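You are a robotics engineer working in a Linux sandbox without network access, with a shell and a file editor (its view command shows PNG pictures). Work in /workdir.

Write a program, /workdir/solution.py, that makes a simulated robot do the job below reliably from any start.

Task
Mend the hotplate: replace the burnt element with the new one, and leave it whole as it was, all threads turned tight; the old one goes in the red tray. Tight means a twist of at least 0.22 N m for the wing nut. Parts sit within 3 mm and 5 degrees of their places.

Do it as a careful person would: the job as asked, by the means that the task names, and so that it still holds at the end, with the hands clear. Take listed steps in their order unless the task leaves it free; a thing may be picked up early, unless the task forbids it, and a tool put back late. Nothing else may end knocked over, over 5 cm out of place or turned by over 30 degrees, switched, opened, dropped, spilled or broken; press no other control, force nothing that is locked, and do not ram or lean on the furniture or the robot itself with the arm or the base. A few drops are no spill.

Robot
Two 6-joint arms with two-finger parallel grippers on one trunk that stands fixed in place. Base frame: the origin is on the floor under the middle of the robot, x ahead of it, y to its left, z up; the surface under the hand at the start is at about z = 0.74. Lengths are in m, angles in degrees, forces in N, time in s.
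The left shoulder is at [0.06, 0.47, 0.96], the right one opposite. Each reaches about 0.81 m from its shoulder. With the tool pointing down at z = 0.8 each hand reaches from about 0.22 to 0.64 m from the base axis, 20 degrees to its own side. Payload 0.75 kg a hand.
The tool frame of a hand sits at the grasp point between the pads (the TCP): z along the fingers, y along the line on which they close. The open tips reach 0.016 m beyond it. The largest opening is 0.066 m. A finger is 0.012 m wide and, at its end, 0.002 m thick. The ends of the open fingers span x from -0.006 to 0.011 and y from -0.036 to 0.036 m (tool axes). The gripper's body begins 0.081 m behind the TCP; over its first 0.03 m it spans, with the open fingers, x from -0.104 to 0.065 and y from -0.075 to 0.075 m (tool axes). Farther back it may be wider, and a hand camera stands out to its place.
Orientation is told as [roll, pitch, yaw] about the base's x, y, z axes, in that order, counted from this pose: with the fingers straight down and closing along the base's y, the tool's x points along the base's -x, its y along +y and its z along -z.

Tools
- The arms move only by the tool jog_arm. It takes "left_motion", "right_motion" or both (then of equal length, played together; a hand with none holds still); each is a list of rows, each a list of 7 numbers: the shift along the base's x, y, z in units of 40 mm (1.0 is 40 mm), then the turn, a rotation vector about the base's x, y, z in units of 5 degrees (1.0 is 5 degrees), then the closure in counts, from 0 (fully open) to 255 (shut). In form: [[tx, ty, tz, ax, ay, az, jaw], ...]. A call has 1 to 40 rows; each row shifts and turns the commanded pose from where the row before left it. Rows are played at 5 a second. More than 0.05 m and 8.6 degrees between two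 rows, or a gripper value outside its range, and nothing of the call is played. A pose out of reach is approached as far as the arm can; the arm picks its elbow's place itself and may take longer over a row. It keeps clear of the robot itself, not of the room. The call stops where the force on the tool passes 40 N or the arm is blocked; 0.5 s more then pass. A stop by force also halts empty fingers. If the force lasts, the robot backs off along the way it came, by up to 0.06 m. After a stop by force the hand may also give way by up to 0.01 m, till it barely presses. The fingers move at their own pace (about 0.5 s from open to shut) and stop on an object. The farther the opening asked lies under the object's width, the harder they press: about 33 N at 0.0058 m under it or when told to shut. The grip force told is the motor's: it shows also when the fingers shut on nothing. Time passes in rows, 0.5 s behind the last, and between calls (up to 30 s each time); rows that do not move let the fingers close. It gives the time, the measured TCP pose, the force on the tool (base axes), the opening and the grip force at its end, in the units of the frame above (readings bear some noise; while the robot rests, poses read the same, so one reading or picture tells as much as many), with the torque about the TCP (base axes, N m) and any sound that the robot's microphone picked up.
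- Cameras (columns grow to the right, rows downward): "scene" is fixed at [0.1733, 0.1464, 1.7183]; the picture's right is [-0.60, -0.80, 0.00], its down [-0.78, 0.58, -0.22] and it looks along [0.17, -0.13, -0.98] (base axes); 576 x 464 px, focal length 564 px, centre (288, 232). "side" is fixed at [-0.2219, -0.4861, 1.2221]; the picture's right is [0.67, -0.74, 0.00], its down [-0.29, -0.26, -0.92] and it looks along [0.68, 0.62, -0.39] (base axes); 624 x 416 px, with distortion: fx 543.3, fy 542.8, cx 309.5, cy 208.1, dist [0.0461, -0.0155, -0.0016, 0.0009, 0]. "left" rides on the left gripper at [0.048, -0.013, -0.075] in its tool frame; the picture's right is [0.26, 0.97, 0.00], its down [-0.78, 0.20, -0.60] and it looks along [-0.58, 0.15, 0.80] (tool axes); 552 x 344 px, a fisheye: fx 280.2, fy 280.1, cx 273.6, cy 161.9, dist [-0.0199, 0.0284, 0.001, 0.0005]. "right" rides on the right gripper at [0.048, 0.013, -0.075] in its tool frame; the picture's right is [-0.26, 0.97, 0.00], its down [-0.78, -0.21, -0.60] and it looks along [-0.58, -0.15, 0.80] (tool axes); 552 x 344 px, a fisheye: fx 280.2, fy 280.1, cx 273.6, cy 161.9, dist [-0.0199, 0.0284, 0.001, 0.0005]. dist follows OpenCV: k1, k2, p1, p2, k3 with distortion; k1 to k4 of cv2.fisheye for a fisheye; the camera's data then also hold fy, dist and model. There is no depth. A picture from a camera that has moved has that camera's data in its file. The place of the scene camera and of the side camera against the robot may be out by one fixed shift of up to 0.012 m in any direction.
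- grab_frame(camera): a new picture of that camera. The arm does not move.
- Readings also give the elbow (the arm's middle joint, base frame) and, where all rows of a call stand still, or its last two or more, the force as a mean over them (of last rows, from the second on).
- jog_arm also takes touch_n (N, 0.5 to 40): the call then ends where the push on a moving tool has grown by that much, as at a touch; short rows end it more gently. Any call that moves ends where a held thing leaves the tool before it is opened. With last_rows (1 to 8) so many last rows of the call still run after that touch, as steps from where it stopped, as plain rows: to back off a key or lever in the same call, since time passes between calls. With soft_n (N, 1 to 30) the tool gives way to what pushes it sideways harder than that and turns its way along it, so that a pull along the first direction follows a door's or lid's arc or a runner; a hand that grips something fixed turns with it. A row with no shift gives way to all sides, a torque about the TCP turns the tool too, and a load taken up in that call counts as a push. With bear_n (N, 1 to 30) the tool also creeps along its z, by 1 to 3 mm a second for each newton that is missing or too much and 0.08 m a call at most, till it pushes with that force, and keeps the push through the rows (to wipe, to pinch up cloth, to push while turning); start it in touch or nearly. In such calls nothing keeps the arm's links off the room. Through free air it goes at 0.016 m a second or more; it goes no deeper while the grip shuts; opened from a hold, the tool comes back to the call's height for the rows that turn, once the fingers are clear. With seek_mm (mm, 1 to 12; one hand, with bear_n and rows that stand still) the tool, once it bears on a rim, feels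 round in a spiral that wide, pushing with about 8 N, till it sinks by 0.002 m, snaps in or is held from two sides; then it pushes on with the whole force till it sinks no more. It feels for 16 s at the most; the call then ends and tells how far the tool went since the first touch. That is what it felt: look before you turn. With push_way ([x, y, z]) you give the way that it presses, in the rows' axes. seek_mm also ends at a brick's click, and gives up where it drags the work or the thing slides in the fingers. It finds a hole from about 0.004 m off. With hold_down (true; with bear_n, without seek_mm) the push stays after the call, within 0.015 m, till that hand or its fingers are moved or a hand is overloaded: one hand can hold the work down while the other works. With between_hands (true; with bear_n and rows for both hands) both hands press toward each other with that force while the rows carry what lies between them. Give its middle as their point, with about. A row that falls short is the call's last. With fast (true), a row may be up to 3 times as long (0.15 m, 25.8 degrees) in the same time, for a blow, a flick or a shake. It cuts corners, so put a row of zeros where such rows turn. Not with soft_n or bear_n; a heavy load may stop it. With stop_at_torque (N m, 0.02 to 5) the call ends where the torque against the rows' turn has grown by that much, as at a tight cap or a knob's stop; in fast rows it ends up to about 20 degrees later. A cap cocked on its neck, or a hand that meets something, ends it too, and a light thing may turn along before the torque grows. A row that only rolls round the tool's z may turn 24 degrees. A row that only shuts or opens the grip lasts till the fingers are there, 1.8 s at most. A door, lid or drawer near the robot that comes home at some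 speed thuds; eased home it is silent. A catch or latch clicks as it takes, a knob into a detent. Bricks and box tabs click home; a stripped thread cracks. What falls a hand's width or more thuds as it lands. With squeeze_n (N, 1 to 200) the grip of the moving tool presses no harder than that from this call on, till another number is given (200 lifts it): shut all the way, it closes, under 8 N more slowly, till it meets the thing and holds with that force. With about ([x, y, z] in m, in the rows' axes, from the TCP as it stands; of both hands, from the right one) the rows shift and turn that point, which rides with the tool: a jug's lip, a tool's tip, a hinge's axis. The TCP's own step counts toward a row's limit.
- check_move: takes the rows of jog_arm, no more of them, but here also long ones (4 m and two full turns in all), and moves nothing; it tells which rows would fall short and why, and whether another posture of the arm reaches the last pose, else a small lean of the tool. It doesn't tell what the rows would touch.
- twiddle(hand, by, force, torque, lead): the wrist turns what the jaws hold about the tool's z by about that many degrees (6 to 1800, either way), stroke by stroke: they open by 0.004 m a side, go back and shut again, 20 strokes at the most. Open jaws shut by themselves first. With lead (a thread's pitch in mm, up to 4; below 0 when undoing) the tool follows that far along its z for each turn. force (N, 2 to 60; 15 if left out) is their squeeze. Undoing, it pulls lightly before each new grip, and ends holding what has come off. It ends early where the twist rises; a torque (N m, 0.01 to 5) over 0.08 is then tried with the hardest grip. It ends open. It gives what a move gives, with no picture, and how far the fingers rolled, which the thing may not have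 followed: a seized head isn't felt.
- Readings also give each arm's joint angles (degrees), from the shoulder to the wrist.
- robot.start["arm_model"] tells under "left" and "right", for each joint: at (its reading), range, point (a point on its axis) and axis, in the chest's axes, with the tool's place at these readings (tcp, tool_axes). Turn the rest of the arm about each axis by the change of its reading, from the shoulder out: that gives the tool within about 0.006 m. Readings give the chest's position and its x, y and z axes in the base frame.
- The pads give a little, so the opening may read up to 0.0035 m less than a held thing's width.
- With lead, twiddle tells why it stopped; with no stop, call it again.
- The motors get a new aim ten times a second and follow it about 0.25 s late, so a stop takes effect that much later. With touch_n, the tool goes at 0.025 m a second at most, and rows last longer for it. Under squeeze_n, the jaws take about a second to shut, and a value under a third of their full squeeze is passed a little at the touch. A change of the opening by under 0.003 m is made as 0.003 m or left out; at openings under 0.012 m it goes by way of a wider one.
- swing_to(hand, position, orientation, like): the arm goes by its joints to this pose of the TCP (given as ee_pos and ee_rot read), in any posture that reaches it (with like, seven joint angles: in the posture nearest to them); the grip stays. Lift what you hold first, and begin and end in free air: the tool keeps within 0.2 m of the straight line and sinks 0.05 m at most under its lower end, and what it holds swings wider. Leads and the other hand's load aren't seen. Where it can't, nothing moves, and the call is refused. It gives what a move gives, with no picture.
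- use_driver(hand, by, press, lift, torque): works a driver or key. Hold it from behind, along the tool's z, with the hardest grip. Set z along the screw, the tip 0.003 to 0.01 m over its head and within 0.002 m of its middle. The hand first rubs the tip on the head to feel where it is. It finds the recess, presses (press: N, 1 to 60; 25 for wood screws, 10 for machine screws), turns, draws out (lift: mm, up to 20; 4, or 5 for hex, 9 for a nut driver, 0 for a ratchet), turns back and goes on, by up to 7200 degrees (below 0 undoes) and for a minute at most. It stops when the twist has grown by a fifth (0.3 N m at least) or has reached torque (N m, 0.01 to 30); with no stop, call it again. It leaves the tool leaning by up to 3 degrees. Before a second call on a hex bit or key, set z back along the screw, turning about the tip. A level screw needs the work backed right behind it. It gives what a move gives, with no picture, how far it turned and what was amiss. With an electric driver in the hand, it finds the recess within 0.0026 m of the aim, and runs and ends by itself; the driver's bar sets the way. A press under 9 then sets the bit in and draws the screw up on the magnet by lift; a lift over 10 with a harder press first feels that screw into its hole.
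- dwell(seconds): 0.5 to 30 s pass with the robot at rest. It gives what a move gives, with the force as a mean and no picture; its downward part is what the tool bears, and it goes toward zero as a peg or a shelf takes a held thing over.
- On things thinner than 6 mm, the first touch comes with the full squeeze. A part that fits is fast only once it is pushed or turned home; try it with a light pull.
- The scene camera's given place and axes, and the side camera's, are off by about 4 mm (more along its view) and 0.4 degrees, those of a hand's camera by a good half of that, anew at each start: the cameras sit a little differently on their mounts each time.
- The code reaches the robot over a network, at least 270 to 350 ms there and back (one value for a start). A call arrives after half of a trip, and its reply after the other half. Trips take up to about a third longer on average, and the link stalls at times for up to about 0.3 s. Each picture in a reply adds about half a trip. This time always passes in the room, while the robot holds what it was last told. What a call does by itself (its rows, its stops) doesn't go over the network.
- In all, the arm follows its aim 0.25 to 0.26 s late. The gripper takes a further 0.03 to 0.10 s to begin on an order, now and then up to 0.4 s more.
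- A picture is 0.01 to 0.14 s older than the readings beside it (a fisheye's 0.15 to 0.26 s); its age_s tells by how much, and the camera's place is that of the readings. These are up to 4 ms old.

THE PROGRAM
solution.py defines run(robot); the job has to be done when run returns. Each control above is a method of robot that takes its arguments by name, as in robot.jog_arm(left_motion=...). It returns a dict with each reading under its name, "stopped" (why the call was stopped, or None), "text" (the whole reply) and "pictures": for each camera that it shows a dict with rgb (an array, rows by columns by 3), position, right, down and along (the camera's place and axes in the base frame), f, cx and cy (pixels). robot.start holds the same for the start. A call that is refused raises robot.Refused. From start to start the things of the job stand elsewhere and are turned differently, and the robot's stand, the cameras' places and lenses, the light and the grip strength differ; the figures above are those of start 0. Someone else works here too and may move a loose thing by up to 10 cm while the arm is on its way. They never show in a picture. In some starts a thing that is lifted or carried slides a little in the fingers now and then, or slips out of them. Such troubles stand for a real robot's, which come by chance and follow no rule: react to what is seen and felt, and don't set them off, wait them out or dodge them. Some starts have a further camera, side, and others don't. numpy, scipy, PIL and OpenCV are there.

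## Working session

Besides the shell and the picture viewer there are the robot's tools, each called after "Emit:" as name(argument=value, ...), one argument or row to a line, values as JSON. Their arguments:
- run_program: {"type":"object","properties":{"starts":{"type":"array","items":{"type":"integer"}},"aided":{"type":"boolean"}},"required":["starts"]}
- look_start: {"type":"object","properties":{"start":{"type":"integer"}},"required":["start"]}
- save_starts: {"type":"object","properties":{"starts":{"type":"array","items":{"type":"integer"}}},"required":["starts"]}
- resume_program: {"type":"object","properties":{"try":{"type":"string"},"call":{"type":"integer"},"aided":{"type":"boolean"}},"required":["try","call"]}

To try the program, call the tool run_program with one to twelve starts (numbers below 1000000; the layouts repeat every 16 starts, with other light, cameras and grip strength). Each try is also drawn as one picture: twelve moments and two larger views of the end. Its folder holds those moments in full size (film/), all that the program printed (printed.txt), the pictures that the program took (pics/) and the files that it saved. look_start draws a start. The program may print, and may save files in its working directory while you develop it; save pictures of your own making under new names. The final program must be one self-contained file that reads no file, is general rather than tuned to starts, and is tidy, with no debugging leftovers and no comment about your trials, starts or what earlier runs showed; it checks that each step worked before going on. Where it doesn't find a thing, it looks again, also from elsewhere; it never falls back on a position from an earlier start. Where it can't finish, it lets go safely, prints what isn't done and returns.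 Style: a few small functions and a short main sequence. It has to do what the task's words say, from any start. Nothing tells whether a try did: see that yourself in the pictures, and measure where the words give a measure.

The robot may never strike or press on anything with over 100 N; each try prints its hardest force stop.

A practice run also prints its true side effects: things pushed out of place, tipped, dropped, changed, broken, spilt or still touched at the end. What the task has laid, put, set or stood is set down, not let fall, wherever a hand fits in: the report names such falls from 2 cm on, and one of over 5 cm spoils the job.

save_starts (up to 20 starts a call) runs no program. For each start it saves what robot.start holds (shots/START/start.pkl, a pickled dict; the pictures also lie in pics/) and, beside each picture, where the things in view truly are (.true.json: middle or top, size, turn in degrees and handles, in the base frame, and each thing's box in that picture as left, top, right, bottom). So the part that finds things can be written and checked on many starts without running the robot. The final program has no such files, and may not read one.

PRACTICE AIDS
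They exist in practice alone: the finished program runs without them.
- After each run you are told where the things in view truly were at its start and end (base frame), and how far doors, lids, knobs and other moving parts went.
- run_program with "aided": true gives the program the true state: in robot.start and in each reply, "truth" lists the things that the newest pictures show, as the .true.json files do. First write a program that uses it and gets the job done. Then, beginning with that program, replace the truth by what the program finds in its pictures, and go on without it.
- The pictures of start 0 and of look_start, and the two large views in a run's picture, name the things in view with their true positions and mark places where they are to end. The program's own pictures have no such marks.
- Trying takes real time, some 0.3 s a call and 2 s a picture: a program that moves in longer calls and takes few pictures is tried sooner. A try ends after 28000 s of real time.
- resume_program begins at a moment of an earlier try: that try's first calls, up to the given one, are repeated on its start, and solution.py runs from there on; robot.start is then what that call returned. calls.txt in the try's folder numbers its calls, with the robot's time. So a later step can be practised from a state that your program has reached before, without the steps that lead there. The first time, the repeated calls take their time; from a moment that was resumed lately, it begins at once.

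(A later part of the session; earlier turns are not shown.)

```bash
cd /workdir && ls && wc -l src/*.py && cat src/a_geom.py src/b_shape.py
```

```text
dev
pics
runs
shots
solution.py
src
src_old1
src_old2
src_old3
start0
tmp
   79 src/a_geom.py
   77 src/b_shape.py
  184 src/c_view.py
   46 src/c_wsearch.py
  155 src/d_parts.py
  330 src/e_hand.py
  225 src/f_bench.py
  266 src/g_move.py
   96 src/h_job.py
 1458 total
"""Mends the hotplate: nuts and cover off, burnt element into the tray, new one in, cover and nuts on again."""
from collections import namedtuple

import cv2
import numpy as np
from scipy.optimize import linprog
from scipy.spatial import ConvexHull
from scipy.spatial.transform import Rotation

MM = 0.001


# ---------------------------------------------------------------- poses (4 x 4 matrices; metres and degrees)

def pose(xyz=(0, 0, 0), turn=(0, 0, 0)):
    """The pose at xyz, turned by a rotation vector."""
    matrix = np.eye(4)
    matrix[:3, :3] = cv2.Rodrigues(np.radians(np.array(turn, float)))[0]
    matrix[:3, 3] = xyz
    return matrix


def at(x=0.0, y=0.0, z=0.0, yaw=0.0):
    return pose((x, y, z), (0, 0, yaw))


def inv(matrix):
    return np.linalg.inv(matrix)


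def carry(matrix, points):
    return np.asarray(points) @ matrix[:3, :3].T + matrix[:3, 3]


def carry_each(matrices, points):
    return points @ matrices[:, :3, :3].transpose(0, 2, 1) + matrices[:, None, :3, 3]


def turn_of(matrix):
    return Rotation.from_matrix(matrix[:3, :3]).as_rotvec(degrees=True)


def yaw_of(matrix):
    return np.degrees(np.arctan2(matrix[..., 1, 0], matrix[..., 0, 0]))


def tilt_of(matrix):
    return np.degrees(np.arccos(np.clip(matrix[..., 2, 2], -1, 1)))


def wrap(angle, period=360):
    return (angle + period / 2) % period - period / 2


def unit(vectors):
    return vectors / np.maximum(np.linalg.norm(vectors, axis=-1, keepdims=True), 1e-12)


def gap(goal, now):
    """Shift and turn, along the base's axes, from one pose to another."""
    return np.concatenate([goal[:3, 3] - now[:3, 3], turn_of(goal @ inv(now))])


def near(one, other, distance, angle):
    twist = gap(one, other)
    return np.linalg.norm(twist[:3]) < distance and np.linalg.norm(twist[3:]) < angle


def nudged(place, twist):
    result = pose(turn=twist[3:]) @ place
    result[:3, 3] = place[:3, 3] + twist[:3]
    return result


def raised(place, height):
    return at(z=height) @ place


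DOWN = pose(turn=(0, 180, 0))


# ---------------------------------------------------------------- shapes: painted convex pieces, sized in mm

PAINT = dict(board=(115, 115, 112), steel=(122, 123, 121), teal=(68, 97, 108), label=(185, 170, 75),
             knob=(55, 44, 42), brass=(135, 105, 35), white=(195, 195, 182), scorched=(88, 70, 62),
             soot=(28, 25, 25), copper=(150, 85, 42), finger=(30, 30, 29), red=(150, 45, 40),
             hole=(75, 75, 72), wood=(150, 115, 72), mirror=(0, 0, 0))


class Shape:
    """Convex pieces, each given as (paint, corners), with sample points along their edges."""

    def __init__(self, pieces, spacing=2.0):
        self.pieces = [np.asarray(corners, float) * MM for _, corners in pieces]
        self.paint = np.array([PAINT[paint] for paint, _ in pieces], float)
        planes, samples = [], []
        for number, corners in enumerate(self.pieces):
            hull = ConvexHull(corners)
            planes.append(hull.equations[np.unique(hull.equations.round(6), axis=0, return_index=True)[1]])
            for face, k in zip(*np.nonzero(hull.neighbors > np.arange(len(hull.neighbors))[:, None])):
                normals = hull.equations[[face, hull.neighbors[face, k]], :3]
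                if normals[0] @ normals[1] < 0.9999:
                    a, b = hull.points[np.delete(hull.simplices[face], k)]
                    count = max(1, round(np.linalg.norm(b - a) / MM / spacing))
                    samples += [(*(a + (b - a) * (i + 0.5) / count), *unit(b - a), *normals.ravel(), number)
                                for i in range(count)]
        self.planes = np.vstack(planes).astype(np.float32)
        self.first = np.cumsum([0] + [len(p) for p in planes[:-1]])
        samples = np.array(samples)
        self.points, self.ways, self.piece = samples[:, :3], samples[:, 3:6], samples[:, 12].astype(int)
        self.normals = samples[:, 6:12].reshape(-1, 2, 3)
        self.middle = np.vstack(self.pieces).mean(axis=0)
        self.sketch = self.spread_out(80)

    def spread_out(self, count):
        """So many of the samples, as far apart as can be."""
        chosen, apart = [], np.linalg.norm(self.points - self.middle, axis=1)
        for _ in range(count):
            chosen.append(self.points[apart.argmax()])
            apart = np.minimum(apart, np.linalg.norm(self.points - chosen[-1], axis=1))
        return np.array(chosen)

    def rim(self, eye):
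        """Which samples lie on the outline of their piece, seen from eye."""
        facing = np.einsum('ijk,ik->ij', self.normals, eye - self.points) > 0
        return np.nonzero(facing[:, 0] != facing[:, 1])[0]

    def hit(self, eye, rays):
        """How far each ray goes till it meets a piece, and that piece's paint."""
        slope = rays.astype(np.float32) @ self.planes[:, :3].T
        slope[np.abs(slope) < 1e-9] = 1e-9
        reach = -(self.planes[:, :3] @ eye + self.planes[:, 3]).astype(np.float32) / slope
        enter = np.maximum.reduceat(np.where(slope < 0, reach, 0), self.first, axis=1)
        leave = np.minimum.reduceat(np.where(slope > 0, reach, np.inf), self.first, axis=1)
        enter[enter >= leave] = np.inf
        return enter.min(axis=1), self.paint[enter.argmin(axis=1)]


def box(xs, ys, zs):
    return [(x, y, z) for x in xs for y in ys for z in zs]


def lathe(profile, x=0.0, y=0.0, sides=24):
    """Corners of a round piece from its (radius, height) profile."""
    angles = np.arange(sides) * 2 * np.pi / sides
    return [(x + r * np.cos(a), y + r * np.sin(a), z) for r, z in profile for a in angles]


def tube(path, radius):
    """Pieces of a round tube along a level path."""
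    path = np.asarray(path, float)
    sideways = unit(np.cross((0, 0, 1), np.gradient(path, axis=0)))
    angles = np.arange(10) * np.pi / 5
    rings = [p + radius * (np.outer(np.cos(angles), s) + np.outer(np.sin(angles), (0, 0, 1)))
             for p, s in zip(path, sideways)]
    return [np.vstack(pair) for pair in zip(rings, rings[1:])]
```

```bash
cd /workdir && cat src/c_view.py src/c_wsearch.py src/d_parts.py
```

```text
# ---------------------------------------------------------------- pictures

class View:
    """One picture with its lens; points and rays are in the camera's own frame."""

    def __init__(self, picture):
        self.rgb = np.asarray(picture['rgb'], np.float32)
        self.told = np.eye(4)
        self.told[:3] = np.column_stack([picture[k] for k in ('right', 'down', 'along', 'position')])
        self.told = pose(self.told[:3, 3], turn_of(self.told))
        self.focal = np.array([picture['f'], picture.get('fy', picture['f'])])
        self.centre = np.array([picture['cx'], picture['cy']])
        self.dist = np.array(picture.get('dist', np.zeros(5)), float)
        self.fisheye = picture.get('model') == 'fisheye'
        self.rgb *= self.balance()

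    def balance(self):
        """Gains that give the grey surfaces the board's colour."""
        pixels = self.rgb[::4, ::4].reshape(-1, 3)
        pixels = pixels[(pixels.min(axis=1) > 55) & (pixels.max(axis=1) < 190)]
        grey = np.ones(3)
        for spread in (0.22, 0.12, 0.06):
            shares = pixels / grey
            near = pixels[np.abs(shares / shares.mean(axis=1, keepdims=True) - 1).max(axis=1) < spread]
            if len(near) < 100:
                break
            grey = np.median(near, axis=0)
        return (PAINT['board'] / grey if grey[0] > 1 else grey).astype(np.float32)

    def bend(self, angles):
        """Distance from the picture's centre, in focal lengths, of rays at these angles off the axis."""
        if self.fisheye:
            return angles * np.polyval([*self.dist[::-1], 1], angles ** 2)
        flat = np.tan(np.minimum(angles, 1.0))
        return flat * np.polyval([*self.dist[[4, 1, 0]], 1], flat ** 2)

    def project(self, points):
        angles = np.arctan2(np.linalg.norm(points[..., :2], axis=-1), points[..., 2])
        return self.centre + self.focal * unit(points[..., :2]) * self.bend(angles)[..., None]

    def rays(self, pixels):
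        flat = (pixels - self.centre) / self.focal
        table = np.linspace(0, 1.5 if self.fisheye else 1.0, 400)
        angles = np.interp(np.linalg.norm(flat, axis=-1), self.bend(table), table)[..., None]
        return np.concatenate([unit(flat) * np.sin(angles), np.cos(angles)], axis=-1)

    def inside(self, pixels, margin=3):
        within = ((pixels > margin) & (pixels < np.array(self.rgb.shape[1::-1]) - 1 - margin)).all(axis=-1)
        return within & (np.linalg.norm((pixels - self.centre) / self.focal, axis=-1) < 1.05)

    def sample(self, pixels):
        return cv2.remap(self.rgb, pixels.astype(np.float32), None, cv2.INTER_LINEAR,
                         borderMode=cv2.BORDER_REPLICATE)


def first_hit(scene, rays):
    """Distance and paint of what each ray meets in a scene, a list of (shape, pose in the camera's frame)."""
    depth, paint = np.full(len(rays), np.inf), np.tile(np.array(PAINT['board'], float), (len(rays), 1))
    for shape, place in scene:
        reach, colour = shape.hit(inv(place)[:3, 3], rays @ place[:3, :3])
        nearer = reach < depth
        depth[nearer], paint[nearer] = reach[nearer], colour[nearer]
    return depth, paint


class Outline:
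    """The visible outline of some shapes: points, the way out in the picture, and the change of colour there."""

    def __init__(self, view, shapes, others=(), most=700):
        points, ways, outs, paints = [], [], [], []
        for shape, place in shapes:
            rim = shape.rim(inv(place)[:3, 3])
            points.append(carry(place, shape.points[rim]))
            ways.append(shape.ways[rim] @ place[:3, :3].T)
            outs.append(shape.normals[rim].sum(axis=1) @ place[:3, :3].T)
            paints.append(shape.paint[shape.piece[rim]])
        points, ways, outs, paints = map(np.vstack, (points, ways, outs, paints))
        keep = np.nonzero(view.inside(view.project(points)))[0]
        keep = keep[np.linspace(0, len(keep) - 1, min(len(keep), 2 * most)).astype(int)]
        points, ways, outs, paints = points[keep], ways[keep], outs[keep], paints[keep]
        pixels, far = view.project(points), np.linalg.norm(points, axis=1)
        across = unit(view.project(points + 1e-4 * ways) - pixels)[:, ::-1] * (1, -1)
        across *= np.sign(np.sum(across * (view.project(points + 1e-4 * outs) - pixels), axis=1))[:, None]
        scene = [*shapes, *others]
        near_in, paint_in = first_hit(scene, view.rays(pixels - 0.8 * across))
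        near_out, paint_out = first_hit(scene, view.rays(pixels + 1.5 * across))
        same = (paint_out == paints).all(axis=1)
        seen = (paint_in == paints).all(axis=1) & (np.abs(near_in - far) < 0.008 + 0.02 * far)
        seen &= near_out > far + np.where(same, 0.008, -0.003 - 0.01 * far)
        seen &= ~same | (paints == PAINT['steel']).all(axis=1)
        seen &= paints.any(axis=1)
        paint_out[~paint_out.any(axis=1)] = PAINT['steel']
        self.points, self.across, step = points[seen], across[seen], (paints - paint_out)[seen]
        self.plain = np.abs(step).max(axis=1, initial=0) < 15
        step[self.plain] = 30
        tint = step - 0.75 * step.mean(axis=1, keepdims=True)
        self.tint = tint / np.sum(tint * step, axis=1, keepdims=True)

    def edges(self, view, pixels, reach):
        """Offsets across the outline, and how strongly the expected change of colour shows at each."""
        offsets = np.arange(-reach - 1.5, reach + 1.6, 0.5)
        colours = view.sample(pixels[:, None] + offsets[:, None] * self.across[:, None])
        signal = np.einsum('ijk,ik->ij', colours, self.tint)
        drop = (signal[:, :-4] + signal[:, 1:-3] - signal[:, 3:-1] - signal[:, 4:]) / 2
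        drop[self.plain] = np.abs(drop[self.plain])
        return offsets[2:-2], drop

    def match(self, view, pixels, reach):
        """Offset of the best edge within reach of each point, and a weight for it."""
        offsets, drop = self.edges(view, pixels, reach)
        peak = (drop[:, 1:-1] >= drop[:, :-2]) & (drop[:, 1:-1] > drop[:, 2:])
        merit = peak * np.tanh(2 * drop[:, 1:-1]) * np.exp(-(offsets[1:-1] / (reach + 1)) ** 2)
        best, rows = merit.argmax(axis=1) + 1, np.arange(len(drop))
        before, top, after = (drop[rows, best + k] for k in (-1, 0, 1))
        fine = np.clip(0.25 * (after - before) / np.maximum(2 * top - before - after, 1e-6), -0.25, 0.25)
        weight = np.clip((top - 0.08) / 0.2, 0, 1) * peak[rows, best - 1]
        return offsets[best] + fine, weight * np.where(self.plain, 0.4, 1)


class Fit:
    """Moves shapes as one body till their outline lies on the picture's edges.

    Each column of spread is one way in which they may be off, in the frame pivot: three lengths, three angles.
    motion is the result in the camera's frame, share the part of the outline found, count its number of points.
    """

    def __init__(self, view, shapes, others, pivot, spread, reaches=(10, 6, 3, 2), begin=None):
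        self.view, self.pivot = view, pivot
        self.spread = np.diag(spread) if np.ndim(spread) == 1 else spread
        self.amount = np.zeros(self.spread.shape[1]) if begin is None else begin
        self.sureness, self.share, self.count = np.eye(len(self.amount)), 0.0, 0
        for reach in reaches:
            outline = Outline(view, [(shape, self.motion @ place) for shape, place in shapes], others)
            self.share, self.count = 0.0, len(outline.points)
            if self.count < 8:
                break
            points = carry(inv(self.motion), outline.points)
            for _ in range(3):
                self.improve(outline, points, reach)

    @property
    def motion(self):
        return self.moved(self.spread @ self.amount)

    @property
    def merit(self):
        return self.share * self.count / (self.count + 30)

    def moved(self, twist):
        return self.pivot @ pose(twist[:3], twist[3:]) @ inv(self.pivot)

    def improve(self, outline, points, reach):
        twist, nudges = self.spread @ self.amount, np.array([1e-6] * 3 + [1e-3] * 3)
        pixels = self.view.project(carry(self.moved(twist), points))
        miss, weight = outline.match(self.view, pixels, reach)
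        shifts = [self.view.project(carry(self.moved(twist + nudge), points)) - pixels for nudge in np.diag(nudges)]
        slope = np.sum(np.array(shifts) * outline.across, axis=2).T / nudges @ self.spread
        step = np.zeros(len(self.amount))
        for scale in (0.6, 0.4, 0.25):
            trust = weight / (1 + ((miss - slope @ step) / (scale * reach)) ** 2) ** 2 / (0.5 + 0.25 * reach) ** 2
            self.sureness = slope.T @ (trust[:, None] * slope) + np.eye(len(step))
            step = np.linalg.solve(self.sureness, slope.T @ (trust * miss) - self.amount)
        self.amount = self.amount + step
        counted = np.where(outline.plain, 0.2, 1)
        self.share = np.sum(counted * (weight > 0.15) * (np.abs(miss - slope @ step) < 1.0)) / counted.sum()


NARROW, WIDE = (8, 4, 2, 2), (28, 20, 12, 6, 3, 2)


def best_fit(fits, good=0.7, best=None):
    """The best of some fits; it goes no further than the first good one."""
    for fit in fits:
        if not best or fit.merit > best.merit + 0.03:
            best = fit
        if best.share > good and best.count > 40:
            break
    return best


def seen_by(camera, things):
    return [(thing.shape, camera @ thing.place) for thing in things]


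def hues(colours):
    """Colours as two hues and a brightness, counted from the board's."""
    logs = np.log(np.asarray(colours, np.float32) + 12) - np.log(np.array(PAINT['board'], np.float32) + 12)
    return np.stack([logs[..., 0] - logs[..., 1], logs[..., 2] - logs[..., 1], 0.3 * logs.mean(axis=-1)], axis=-1)


def likeness(colours, paint):
    """How much colours look like a paint rather than the board, from 0 to 1."""
    seen, wanted = hues(colours), hues(paint)
    along = seen @ wanted / (wanted @ wanted)
    aside = np.linalg.norm((seen - along[..., None] * wanted) * (1, 1, 0.4), axis=-1)
    return np.clip(2 * along - 0.3, 0, 1) * np.exp(-(aside / (0.06 + 0.25 * np.linalg.norm(wanted))) ** 2)


def stencils(shape, place, cell):
    """For each telling paint of a shape: its height, and a top view that is positive on it and negative around it."""
    count = int(np.abs(carry(place, shape.points)[:, :2]).max() * 1.2 / cell) + 6
    grid = np.stack(np.meshgrid(*[np.arange(-count, count + 1) * cell] * 2, [-20.0], indexing='ij'), -1)[:, :, 0]
    depth, paints = first_hit([(shape, at(z=-20 - place[2, 3]) @ place)], unit(grid.reshape(-1, 3)))
    heights = (20 + place[2, 3] - depth * 20 / np.linalg.norm(grid, axis=-1).ravel()).reshape(grid.shape[:2])
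    for paint in np.unique(paints[paints.any(axis=1)], axis=0):
        mask = np.float32((paints == paint).all(axis=1).reshape(heights.shape))
        if np.linalg.norm(hues(paint)) > 0.1 and mask.sum() > 12:
            around = cv2.dilate(mask, np.ones((7, 7))) - cv2.dilate(mask, np.ones((3, 3)))
            weight = mask.sum() ** 0.3
            yield paint, np.median(heights[mask > 0]), weight * (mask / mask.sum() - 0.8 * around / around.sum())


def search(view, camera, shape, lying, period, count=4, cell=2.5 * MM):
    """Likely places of a shape in a picture, best first; lying is its pose when it lies at the base frame's axis."""
    ground = np.stack(np.meshgrid(np.arange(0.08, 0.72, cell), np.arange(-0.6, 0.75, cell), [0.0], indexing='ij'),
                      axis=-1)[:, :, 0]
    yaws = np.arange(0, period, 8)
    scores = np.zeros((len(yaws), *ground.shape[:2]), np.float32)
    for paint, height, stencil in stencils(shape, lying, cell):
        pixels = view.project(carry(camera, ground + (0, 0, height)))
        layer = np.float32(likeness(view.sample(pixels), paint) * view.inside(pixels))
        for score, yaw in zip(scores, yaws):
            turn = cv2.getRotationMatrix2D((len(stencil) // 2,) * 2, yaw, 1)
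            score += cv2.filter2D(layer, -1, cv2.warpAffine(stencil, turn, stencil.shape))
    for _ in range(count):
        k, i, j = np.unravel_index(scores.argmax(), scores.shape)
        yield at(*ground[i, j], yaws[k]) @ lying
        scores[np.abs(wrap(yaws - yaws[k], period)) < 30, max(i - 8, 0):i + 9, max(j - 8, 0):j + 9] = -1


# ---------------------------------------------------------------- the parts
# The hotplate's frame stands on the board under the cover's middle, with the socket toward -x.
# Cover, elements and board are drawn where they belong in that frame; nuts and tray have theirs at their feet.

TABLE_TOP, BOARD_TOP = 0.740, 0.752
STUD_Y = (68 * MM, -68 * MM)
COVER_TOP, THREAD_TOP, PITCH = 43 * MM, 50.7 * MM, 1.25 * MM
TRAY_ON_BOARD = at(-20 * MM, -367 * MM)


def arc(radius, end, count):
    return [(radius * np.cos(a), radius * np.sin(a)) for a in np.radians(np.linspace(-end, end, count))]


def element_shape(plug_paint, tube_paint):
    leg = [(-92, 9.1), (-54, 9.1), (-51, 10)]
    path = [(x, -y) for x, y in leg] + arc(46.4, 159.5, 25) + leg[::-1]
    return Shape([(plug_paint, box((-113.2, -91.8), (-18.7, 18.7), (30, 52.3)))]
                 + [('mirror', lathe([(2, 18), (2, 30)], -102.5, y, sides=6)) for y in (-9, 9)]
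                 + [(tube_paint, piece) for piece in tube([(x, y, 34) for x, y in path], 3.85)], 1.5)


def tray_shape():
    def posts(radius, z):
        return [(np.sign(np.cos(corner)) * 100 + radius * np.cos(corner + a),
                 np.sign(np.sin(corner)) * 57.5 + radius * np.sin(corner + a), z)
                for corner in np.radians([45, 135, 225, 315]) for a in np.radians([-45, 0, 45])]

    wall = np.stack([posts(7, 0), posts(10, 27), posts(10, 30), posts(7, 30), posts(4, 4)], axis=1)
    return Shape([('red', posts(7, 0) + posts(7, 4))]
                 + [('red', np.vstack(pair)) for pair in zip(wall, np.roll(wall, 1, axis=0))])


BASE = Shape([('teal', box((-128, 88), (-77.3, 77.3), (0, 8)) + box((-113.3, 73.3), (-92, 92), (0, 8))),
              ('label', box((-116.3, -96), (29, 81.2), (8, 8.3))),
              ('white', box((-115, -90), (-21.6, 21.6), (8, 30))),
              ('mirror', lathe([(80, 8), (80, 39.5)], sides=48))]
             + [('steel', lathe([(4, 38), (4, 59), (2.5, 62)], y=y / MM, sides=16)) for y in STUD_Y])
COVER = Shape([('steel', lathe([(79.8, 38), (79.8, 42.6)], sides=72)),
               ('mirror', lathe([(6.5, 43), (6.5, 54)], sides=12)),
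               ('knob', lathe([(13.9, 54), (13.9, 69.2), (10.8, 72.5)]))]
              + [('hole', lathe([(4.8, 42.6), (4.8, 42.7)], y=y / MM, sides=32)) for y in STUD_Y])
WING = [(7, 0.5), (18.4, 10.3), (18.8, 20.7), (12.3, 21), (7, 12.3)]
NUT = Shape([('brass', lathe([(7.9, 0), (7.9, 9.8)]))]
            + [('brass', [(x, side * y, z) for y, z in WING for x in (-1.6, 1.6)]) for side in (-1, 1)], 1.0)
NEW, BURNT, TRAY = element_shape('white', 'copper'), element_shape('scorched', 'soot'), tray_shape()
BOARD = Shape([('board', box((-215, 135), (-440, 440), (-12, 0))), ('wood', box((-58, -50), (-242, -198), (0, 16)))]
              + [('wood', box((-25, 85), (y - 4, y + 4), (0, 16))) for y in (-190, -250)])
LEAFLET_ROOM = Shape([('mirror', box((140 + 14 * k, 400), (-440, 440), (0, 40 * (k + 1)))) for k in range(7)], 50)
FINGER = Shape([('finger', box((-1.5, 8.4), (0, 1.75), (16,)) + box((-21.9, 20.2), (5.5, 26), (-42,)))])
KNUCKLE = Shape([('mirror', box((-26, 25), (3, 31), (-70, -37)))])
GRIPPER_BODY = Shape([('mirror', box((-35, 35), (-75, 75), (-170, -81))),
                      ('mirror', box((-115, -35), (-28, 28), (-140, -88))),
                      ('mirror', box((35, 66), (-30, 30), (-100, -62)))], 10)

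Grip = namedtuple('Grip', 'tool width bother')
PAD = at(z=-9 * MM)  # the tool frame, seen from the middle of the pads
LEANS = (0, 4, -4, 8, -8, 13, -13, 19, -19, 26, -26, 34, -34)


def grips(x, z, width, yaws):
    """Ways to hold a thing with the pads at (x, 0, z) of its frame; yaws tells how much bother each yaw is."""
    return [Grip(at(x * MM, 0, z * MM, yaw) @ pose(turn=(0, lean, 0)) @ DOWN @ PAD, width * MM,
                 bother + (lean / 10) ** 2) for yaw, bother in yaws.items() for lean in LEANS]


ELEMENT_GRIPS = grips(-102.5, 41, 37.4, {0: 0, 180: 3}) + grips(-102.5, 47, 21.4, {90: 4, -90: 4})
COVER_GRIPS = grips(0, 60, 27.4, {0: 0, 180: 0, 30: 2, -30: 2, 150: 2, -150: 2})
NUT_GRIPS = grips(0, 13, 37.0, {0: 0, 180: 0}) + grips(0, 11.5, 15.0, {90: 14, -90: 14})
# A toppled nut is taken by its wing tips with a corner of the fingers on the ground, leaning toward its top.
SIDE_GRIPS = [Grip(pose(turn=(0, lean, 0)) @ at(yaw=yaw) @ DOWN @ at(-corner * MM, 0, -16 * MM), 36 * MM, 6)
              for yaw, corner, leans in ((0, -1.5, (3, 14, 25, 31, 37)), (180, 8.4, (3, 18, 35, 42, 48)))
              for lean in leans]
ON_ITS_SIDE = [pose(turn=(0, tilt, 0)) @ at(yaw=roll) for tilt, roll in ((90, 18), (90, -18), (115, 0))]


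class Thing:
    """Something on the bench. It rides with what it is on, a hand or another thing.

    period is the turn after which it looks the same; depth is how far it rises from its seat till it is free,
    and effort the most force that this or the way back may take. stances are the ways it can lie on the board.
    """

    def __init__(self, name, shape, period=360, ways=(), depth=0.0, effort=8):
        self.name, self.shape, self.period, self.grips = name, shape, period, ways
        self.depth, self.effort = depth, effort
        self.on = self.local = self.seat = None
        self.stances = [raised(Relief([]).rested(shape, stance), BOARD_TOP - TABLE_TOP)
                        for stance in [at()] + ON_ITS_SIDE * (shape is NUT)]
        self.lying = self.stances[0]

    @property
    def place(self):
        """Its pose in the base frame, or None while that is unknown."""
        if self.on:
            return None if self.on.place is None else self.on.place @ self.local
        return self.local

    @property
    def toppled(self):
        return self.on is None and tilt_of(self.place) > 50

    @property
    def handle(self):
        """The frame of its grips: its own, or a level one on the ground under the wings of a toppled nut."""
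        if not self.toppled:
            return self.place
        ground, axis = carry(self.place, self.shape.points)[:, 2].min(), self.place[:3, 2]
        return at(*carry(self.place, (0, 0, 14 * MM))[:2], ground, np.degrees(np.arctan2(axis[1], axis[0])))

    def set(self, place, on):
        self.on, self.local = on, inv(on.place) @ place if on else place


class Relief:
    """A grid on the table: top is the height of some things, widened by a margin; room the bare board all round."""
    CELL, CORNER, SIZE = 2 * MM, np.array([0.0, -0.9]), (450, 900)

    def __init__(self, things, margin=0.0):
        self.top = np.full(self.SIZE, TABLE_TOP, np.float32)
        pieces = [carry(thing.place, corners) for thing in things for corners in thing.shape.pieces]
        for corners in sorted(pieces, key=lambda corners: corners[:, 2].max()):
            cv2.fillConvexPoly(self.top, cv2.convexHull(self.cells(corners)[:, ::-1].copy()), corners[:, 2].max())
        disc = cv2.getStructuringElement(cv2.MORPH_ELLIPSE, (2 * round(margin / self.CELL) + 1,) * 2)
        self.room = self.CELL * cv2.distanceTransform(np.uint8(np.abs(self.top - BOARD_TOP) < MM), cv2.DIST_L2, 3)
        self.top = cv2.dilate(self.top, disc)

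    def cells(self, points):
        cells = np.rint((points[..., :2] - self.CORNER) / self.CELL)
        return np.clip(cells, 0, np.array(self.SIZE) - 1).astype(np.int32)

    def read(self, layer, points):
        cells = self.cells(points)
        return layer[cells[..., 0], cells[..., 1]]

    def dip(self, points):
        """How deep the deepest of these points lies in the things."""
        return (self.read(self.top, points) - points[..., 2]).max(axis=-1)

    def rested(self, shape, place):
        """Where a shape comes to rest if it is lowered from above this place."""
        points = carry(place, np.vstack([shape.points[::5], *shape.pieces]))
        middle = carry(place, shape.middle)
        levers = np.column_stack([np.ones(len(points)), points[:, 1] - middle[1], middle[0] - points[:, 0]])
        rise, *tilt = linprog([1, 0, 0], -levers, points[:, 2] - self.read(self.top, points),
                              bounds=[(None, None), (-0.35, 0.35), (-0.35, 0.35)]).x
        return pose(middle + (0, 0, rise), np.degrees([*tilt, 0])) @ pose(-middle) @ place

    def drawn_up(self, shape, place, eye):
        """The highest pose at which a shape touches the things and looks from eye as it would at place."""
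        way = eye - carry(place, shape.middle)
        lifted = np.array([at(*way * height / way[2]) @ place for height in np.arange(0.05, -MM, -2.5 * MM)])
        return lifted[np.argmax(self.dip(carry_each(lifted, shape.sketch)) > -2 * MM)]
```

```bash
cd /workdir && cat src/e_hand.py
```

```text
# ---------------------------------------------------------------- one arm

JOINTS = [0, 1, 3, 4, 5, 6]
STIFFNESS = np.radians([160, 250, 500, 90, 110, 10])  # N m for each degree that a joint lags
ROW = np.array([0.04] * 3 + [5] * 3)
FULL_WIDTH = 0.066
REACH = 0.588  # of the wrist from the shoulder, short of a straight elbow
BODY_FRONT = 0.145  # ahead of the shoulders; no nearer does the robot let a tool come down to the bench


class Trouble(Exception):
    """A step did not work out."""


class Arm:
    """The geometry of one arm."""

    def __init__(self, start, side):
        model = start['arm_model'][side]
        chest = pose(start['chest position'])
        chest[:3, :3] = np.transpose(start['chest axes'])
        self.zero, self.limits = np.array(model['at'])[JOINTS], np.array(model['range'])[JOINTS]
        self.axes = unit(np.array(model['axis'])[JOINTS] @ chest[:3, :3].T)
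        self.points = carry(chest, np.array(model['point'])[JOINTS])
        self.rest = told_pose(start, side)
        self.shoulder, self.wrist_in_tool = self.points[1], np.append(carry(inv(self.rest), self.points[4]), 1)
        self.roll_sign = np.sign(self.axes[5] @ self.rest[:3, 2])

    def chain(self, joints):
        """Tool pose at these joint angles, and how it shifts and turns for each degree of each joint."""
        link, axes, points = np.eye(4), [], []
        for axis, point, angle in zip(self.axes, self.points, joints - self.zero):
            axes.append(link[:3, :3] @ axis)
            points.append(carry(link, point))
            link = link @ pose(point, axis * angle) @ pose(-point)
        tool = link @ self.rest
        return tool, np.vstack([np.radians(np.cross(axes, tool[:3, 3] - points)).T, np.transpose(axes)])

    def wrist(self, tool):
        """Where the wrist is, seen from the shoulder."""
        return (tool @ self.wrist_in_tool)[..., :3] - self.shoulder

    def bearing(self, tool):
        wrist = self.wrist(tool)
        return np.degrees(np.arctan2(wrist[..., 1], wrist[..., 0]))

    def solve(self, tool):
        """Joint angles for a tool pose, with the elbow up and the wrist not flipped."""
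        waist = self.zero[0] + wrap(self.bearing(tool) - self.bearing(self.rest)) * self.axes[0, 2]
        joints = np.array([waist, 25, 85, 0, 70, 0])
        joints[5] = turn_of(inv(self.chain(joints)[0]) @ tool)[2] * self.roll_sign
        for _ in range(20):
            now, slope = self.chain(joints)
            miss = gap(tool, now)
            if np.abs(miss / ROW).max() < 2e-4:
                joints[5] = wrap(joints[5])
                return joints
            step = np.linalg.lstsq(slope, miss, rcond=None)[0]
            joints += step * min(1, 35 / np.abs(step).max())
        raise Trouble('a pose is out of reach')

    def manages(self, tool):
        """Whether a tool pose leaves every joint some room."""
        try:
            joints = self.solve(tool)
        except Trouble:
            return False
        return (joints > self.limits[:, 0] + 10).all() and (joints < self.limits[:, 1] - 10).all()

    def slope(self, tool):
        return self.chain(self.solve(tool))[1]

    def lag(self, tool, way):
        """How far each joint comes to rest behind its command when it moves this way (-1, 0 or 1)."""
        reach = np.linalg.norm((tool[:3, 3] - self.shoulder)[:2])
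        return np.array([0, -3.1 * reach, -0.2, 0, 0, 0]) + way * np.array([0.08, 2.1 * reach, 0.3, 0.12, 0.2, 0.15])

    def line(self, start, goal, pace):
        """Poses along a straight line; the wrist rolls the way that its range allows."""
        spin = (self.solve(goal)[5] - self.solve(start)[5]) * self.roll_sign
        spin += wrap(turn_of(inv(start) @ goal)[2] - spin)
        twist = gap(goal @ at(yaw=-spin), start)
        count = np.ceil(max(np.linalg.norm(twist[:3]) / pace, (np.linalg.norm(twist[3:]) + abs(spin)) / 8.4, 1))
        return [nudged(start, twist * t) @ at(yaw=spin * t) for t in np.arange(1, count + 1) / count]

    def facing(self, point, offset):
        """A tool pose, offset from a point, that is turned away from the shoulder and leans only as reach needs."""
        bearing = np.degrees(np.arctan2(*(point - self.shoulder)[1::-1]))
        for lean in range(45):
            tool = at(*point, bearing) @ pose(turn=(0, -lean, 0)) @ DOWN @ offset
            if np.linalg.norm(self.wrist(tool)) < REACH - 3 * MM:
                return tool
        raise Trouble('a place is out of reach')

    def at_height(self, tool, height):
        """A tool pose raised to a height, and drawn in as far as reach needs."""
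        tool = raised(tool, max(0, height - tool[2, 3]))
        wrist = self.wrist(tool)
        excess = max(0, np.linalg.norm(wrist[:2]) - np.sqrt(REACH ** 2 - wrist[2] ** 2))
        return at(*-excess * unit(wrist[:2])) @ tool

    def wrist_bend(self, tools):
        """How far each of some tools points below the line of the forearm."""
        wrist = self.wrist(tools)
        upper, fore = np.linalg.norm(self.points[[2, 4]] - self.points[[1, 2]], axis=1)
        span, out = np.linalg.norm(wrist, axis=1), np.sum(tools[:, :2, 2] * unit(wrist[:, :2]), axis=1)
        sag = np.arccos(np.clip((span ** 2 + fore ** 2 - upper ** 2) / (2 * span * fore), -1, 1))
        return np.degrees(np.arcsin(wrist[:, 2] / span) - sag + np.arctan2(-tools[:, 2, 2], out))

    def strain(self, tools):
        """How awkward each of some tool poses on the bench is for the arm; infinite where it can't work."""
        stretch = np.linalg.norm(self.wrist(tools) + (0, 0, 0.025), axis=-1)
        roll = wrap(yaw_of(tools @ DOWN) - self.bearing(tools))
        tilt, bend = tilt_of(tools @ DOWN), self.wrist_bend(tools)
        room = tools[:, 0, 3] - self.shoulder[0] - BODY_FRONT - 0.052 * np.abs(tools[:, 0, 1])
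        strain = (np.maximum(stretch - 0.555, 0) / 0.02) ** 2 + (roll / 110) ** 2 + (tilt / 14) ** 2
        strain += (np.maximum(0.03 - room, 0) / 0.01) ** 2 + (np.maximum(30 - bend, 0) / 6) ** 2
        works = (stretch < REACH) & (np.abs(roll) < 150) & (tilt < 54) & (room > 0) & (bend > 19) & (bend < 112)
        return np.where(works, strain, np.inf)


def told_pose(reply, side):
    turn = Rotation.from_euler('xyz', reply[f'{side}_ee_rot'], degrees=True).as_rotvec(degrees=True)
    return pose(reply[f'{side}_ee_pos'], turn) @ DOWN


def finger_poses(width):
    return [np.diag([1, side, 1, 1]) @ at(y=width / 2) for side in (1, -1)]


def gripper_points(width):
    """Points on the gripper, in the tool frame."""
    finger = np.vstack([FINGER.sketch[:24], KNUCKLE.sketch[:12]])
    return np.vstack([GRIPPER_BODY.sketch] + [carry(side, finger) for side in finger_poses(width)])


class Hand:
    """An arm with its gripper and camera. Poses given to it are true ones; it corrects its own readings."""

    def __init__(self, robot, side):
        self.robot, self.side, self.reply, self.arm = robot, side, robot.start, Arm(robot.start, side)
        self.place = self.reading = self.command = self.arm.rest
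        self.offsets = np.zeros(9)
        self.doubt = np.diag([1.5, 1, 1, 4, 1.5, 1.5, 0.008, 0.008, 0.008]) ** 2
        self.bias, self.jaw = np.zeros(6), 0
        self.mount = self.told_mount = inv(View(robot.start['pictures'][side]).told) @ self.reading
        self.home = at(0.27, 0.96 * self.arm.shoulder[1], BOARD_TOP + 0.19) @ DOWN
        self.load = self.hold = None
        self.drags = [0.1]  # the twists read while the wrist rolled freely
        self.in_step = self.calibrated = self.located = False

    def __getitem__(self, name):
        return np.array(self.reply[f'{self.side}_{name}'], float)

    def call(self, tool, **arguments):
        try:
            self.reply = getattr(self.robot, tool)(**arguments)
        except self.robot.Refused as refusal:
            self.in_step = False
            raise Trouble(f'{tool} was refused: {refusal}') from refusal
        self.take_reading(told_pose(self.reply, self.side))

    def error_slope(self, tool):
        """How the true pose differs from the reading: by an offset in each joint, and by a shift."""
        return np.hstack([self.arm.slope(tool), np.eye(6)[:, :3]])

    def take_reading(self, reading):
        self.reading, self.place = reading, nudged(reading, self.error_slope(reading) @ self.offsets)

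    def reading_for(self, goal):
        """What the pose will read when the tool is truly at goal."""
        reading = goal
        for _ in range(2):
            reading = nudged(goal, -self.error_slope(reading) @ self.offsets)
        return reading

    def aim(self, reading, way):
        """The command under which the arm, coming this way, gets to a reading."""
        return nudged(reading, self.arm.slope(reading) @ (self.arm.lag(reading, way) + self.bias))

    def get_in_step(self):
        """Gives the arm a known command again, after a stop; it needs free air."""
        if not self.in_step:
            self.bias = np.zeros(6)
            command = self.aim(self.reading, 0)
            position = command[:3, 3].round(4)
            angles = Rotation.from_matrix((command @ DOWN)[:3, :3]).as_euler('xyz', degrees=True)
            self.call('swing_to', hand=self.side, position=position.tolist(), orientation=angles.tolist(),
                      like=self['joint angles'].tolist())
            self.command, self.in_step = pose(position, turn_of(command)), True

    def play(self, steps, rest=2, **options):
        """Plays rows, each a commanded pose or an opening of the fingers; returns why it was stopped, if it was."""
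        rows, commands = [], [self.command]
        for step in [*steps, *[None] * rest]:
            if np.ndim(step) == 0 and step is not None:
                self.jaw = round(255 * (1 - min(step, FULL_WIDTH) / FULL_WIDTH))
            commands.append(pose(step[:3, 3].round(4), turn_of(step)) if np.ndim(step) else commands[-1])
            rows.append([*(gap(commands[-1], commands[-2]) / ROW).round(6).tolist(), self.jaw])
        for first in range(0, len(rows), 40):
            self.call('jog_arm', **{f'{self.side}_motion': rows[first:first + 40]}, **options)
            self.command = commands[min(first + 40, len(rows))]
            stopped = self.reply['stopped'] or 'out of reach' in self.reply['text'] and 'it fell short'
            if stopped:
                self.command, self.in_step = self.reading, False
            if self.load and self['grip_width'] < self.hold.width - 6 * MM:
                lost = self.load
                self.let_go(None)
                raise Trouble(f'the {lost.name} slipped out of the fingers')
            if stopped:
                return stopped
        return None

    def slide(self):
        """How far the load has slid or turned in the fingers since they shut, in mm or degrees."""
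        moved = inv(self.hold.tool) @ inv(self.load.local)
        return max(np.linalg.norm(moved[:3, 3]) / MM, np.linalg.norm(turn_of(moved)) / 2)

    def let_go(self, onto):
        self.load.set(self.load.place, onto)
        self.load = None

    def go(self, *goals, pace=0.03):
        """Moves along straight lines through true poses."""
        readings = [self.reading] + [self.reading_for(goal) for goal in goals]
        ways = np.clip(np.diff([self.arm.solve(reading) for reading in readings], axis=0) / 0.3, -1, 1)
        commands = [self.command] + [self.aim(*pair) for pair in zip(readings[1:], ways)]
        stopped = self.play([row for ends in zip(commands, commands[1:]) for row in self.arm.line(*ends, pace)])
        if stopped:
            raise Trouble(f'the {self.side} hand was held up: {stopped}')

    def turns_for(self, miss, wrist):
        """The turns of the joints that make up for a miss; without the wrist, for its shift alone."""
        slope = self.arm.slope(self.reading)
        if wrist:
            return np.linalg.solve(slope, miss)
        return np.append(np.linalg.solve(slope[:3, :3], miss[:3]), np.zeros(3))

    def turn_joints(self, turns, way, push=0.0):
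        """Turns the joints a little, and adds what it takes to push upward with so many newtons."""
        slope = self.arm.slope(self.reading)
        command = self.aim(nudged(self.reading, slope @ turns), way)
        command = nudged(command, slope @ (np.degrees(slope[2] * push) / STIFFNESS))
        return self.play(self.arm.line(self.command, command, 8 * MM))

    def settle(self, goal, within=0.5 * MM, tries=15):
        """Brings the tool to a nearby goal. The wrist sticks and slips, so the last bit is left to the big joints."""
        for attempt in range(tries):
            miss, slack = gap(goal, self.place), within * (1 + attempt / 7)
            aligned = np.linalg.norm(miss[3:]) < min(1300 * slack, 2)
            if aligned and np.linalg.norm(miss[:3] * (1, 1, 0.4)) < slack:
                return
            turns, before = self.turns_for(miss, not aligned), self.arm.solve(self.reading)
            if aligned and abs(miss[2]) < slack and abs(turns[1]) < 0.15:
                turns[:3] = np.insert(np.linalg.solve(self.arm.slope(self.reading)[:2, [0, 2]], miss[:2]), 1, 0)
            way = np.sign(turns) * (np.abs(turns) > 0.025)
            if self.turn_joints(turns, way):
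                break
            short = turns - wrap(self.arm.solve(self.reading) - before)
            self.bias = np.clip(self.bias + 0.7 * np.abs(way) * np.clip(short, -0.4, 0.4), -1, 1)
        if not near(goal, self.place, 4 * MM, 3):
            self.in_step = False
            raise Trouble(f'the {self.side} hand does not get to its place')

    def force(self, goal, limit, wrist=True, step=3 * MM):
        """Pushes or pulls the tool straight up or down to goal, ever harder up to limit; returns what is left."""
        effort, left = 0.0, (goal - self.place)[2, 3]
        sign = np.sign(left)
        most = limit + (13 if sign > 0 else 4)  # the joints' friction reads as force, too
        while left * sign > 0.5 * MM and effort < 1.5 * limit + 6 and -sign * self['contact_force'][2] < most:
            turns = self.turns_for(gap(raised(goal, sign * step - left), self.place), wrist)
            stopped = self.turn_joints(turns, np.clip(turns / 0.1, -1, 1), sign * effort)
            gone, left = sign * (left - (goal - self.place)[2, 3]), (goal - self.place)[2, 3]
            effort = max(0.0, effort + 5 * (1 - gone / (0.6 * step)))
            if stopped:
                break
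        return left * sign

    def ease(self):
        """Stops pressing, and stays where it is."""
        self.play(self.arm.line(self.command, self.aim(self.reading, 0), 8 * MM))

    def rolls(self, angle, pace=22, rise=0.0):
        """Rows that roll the wrist alone, counterclockwise from above for a positive angle."""
        count = max(1, np.ceil(abs(angle) / pace))
        return [raised(self.command, rise * t) @ at(yaw=-angle * t) for t in np.arange(1, count + 1) / count]

    def grip(self, width):
        self.play([width], rest=4)
        return float(self['grip_width'])

    def fingers(self, shapes=(FINGER, KNUCKLE)):
        """The fingers, in the camera's frame."""
        return [(shape, self.mount @ side) for shape in shapes for side in finger_poses(float(self['grip_width']))]

    @property
    def camera(self):
        """From the base frame to the camera's."""
        return self.mount @ inv(self.place)

    def picture(self):
        view = View(self.robot.grab_frame(camera=self.side)['pictures'][self.side])
        self.take_reading(view.told @ self.told_mount)
        return view

    def calibrate(self, view):
        """Finds how the camera sits on its mount from the fingers in its picture."""
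        found = Fit(view, self.fingers([FINGER]), self.fingers([KNUCKLE]), self.told_mount,
                    [2 * MM, 2 * MM, 3 * MM, 0.2, 0.2, 0.2], (20, 12, 6, 3, 2, 2))
        if found.share > 0.85:
            self.mount, self.calibrated = found.motion @ self.mount, True

    def locate(self, view, landmarks, others, shifts=((0, 0),)):
        """Corrects the readings by things whose places are known; shifts say how far off these may seem to be."""
        camera, pivot = self.camera, pose(self.place[:3, 3])
        root = np.linalg.cholesky(self.doubt + np.diag([0.1] * 3 + [0.2] * 3 + [0.3 * MM] * 3) ** 2)
        spread = -self.error_slope(self.reading) @ root
        lever = landmarks[0].place[:3, 3] - pivot[:3, 3]
        seeming = (spread[:3] + np.radians(np.cross(spread[3:].T, lever)).T)[:2]
        found = best_fit(Fit(view, seen_by(camera, landmarks), self.fingers() + seen_by(camera, others),
                             camera @ pivot, spread, reaches, np.linalg.pinv(seeming) @ shift)
                         for shift in shifts for reaches in (NARROW, WIDE))
        if found.share > 0.55 and found.count > 60:
            self.offsets = self.offsets + root @ found.amount
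            self.doubt = root @ inv(np.eye(9) * 0.9 + found.sureness * 0.1) @ root.T
            self.take_reading(self.reading)
            self.arm.shoulder, self.located = self.arm.points[1] + self.offsets[6:], True
        return found
```

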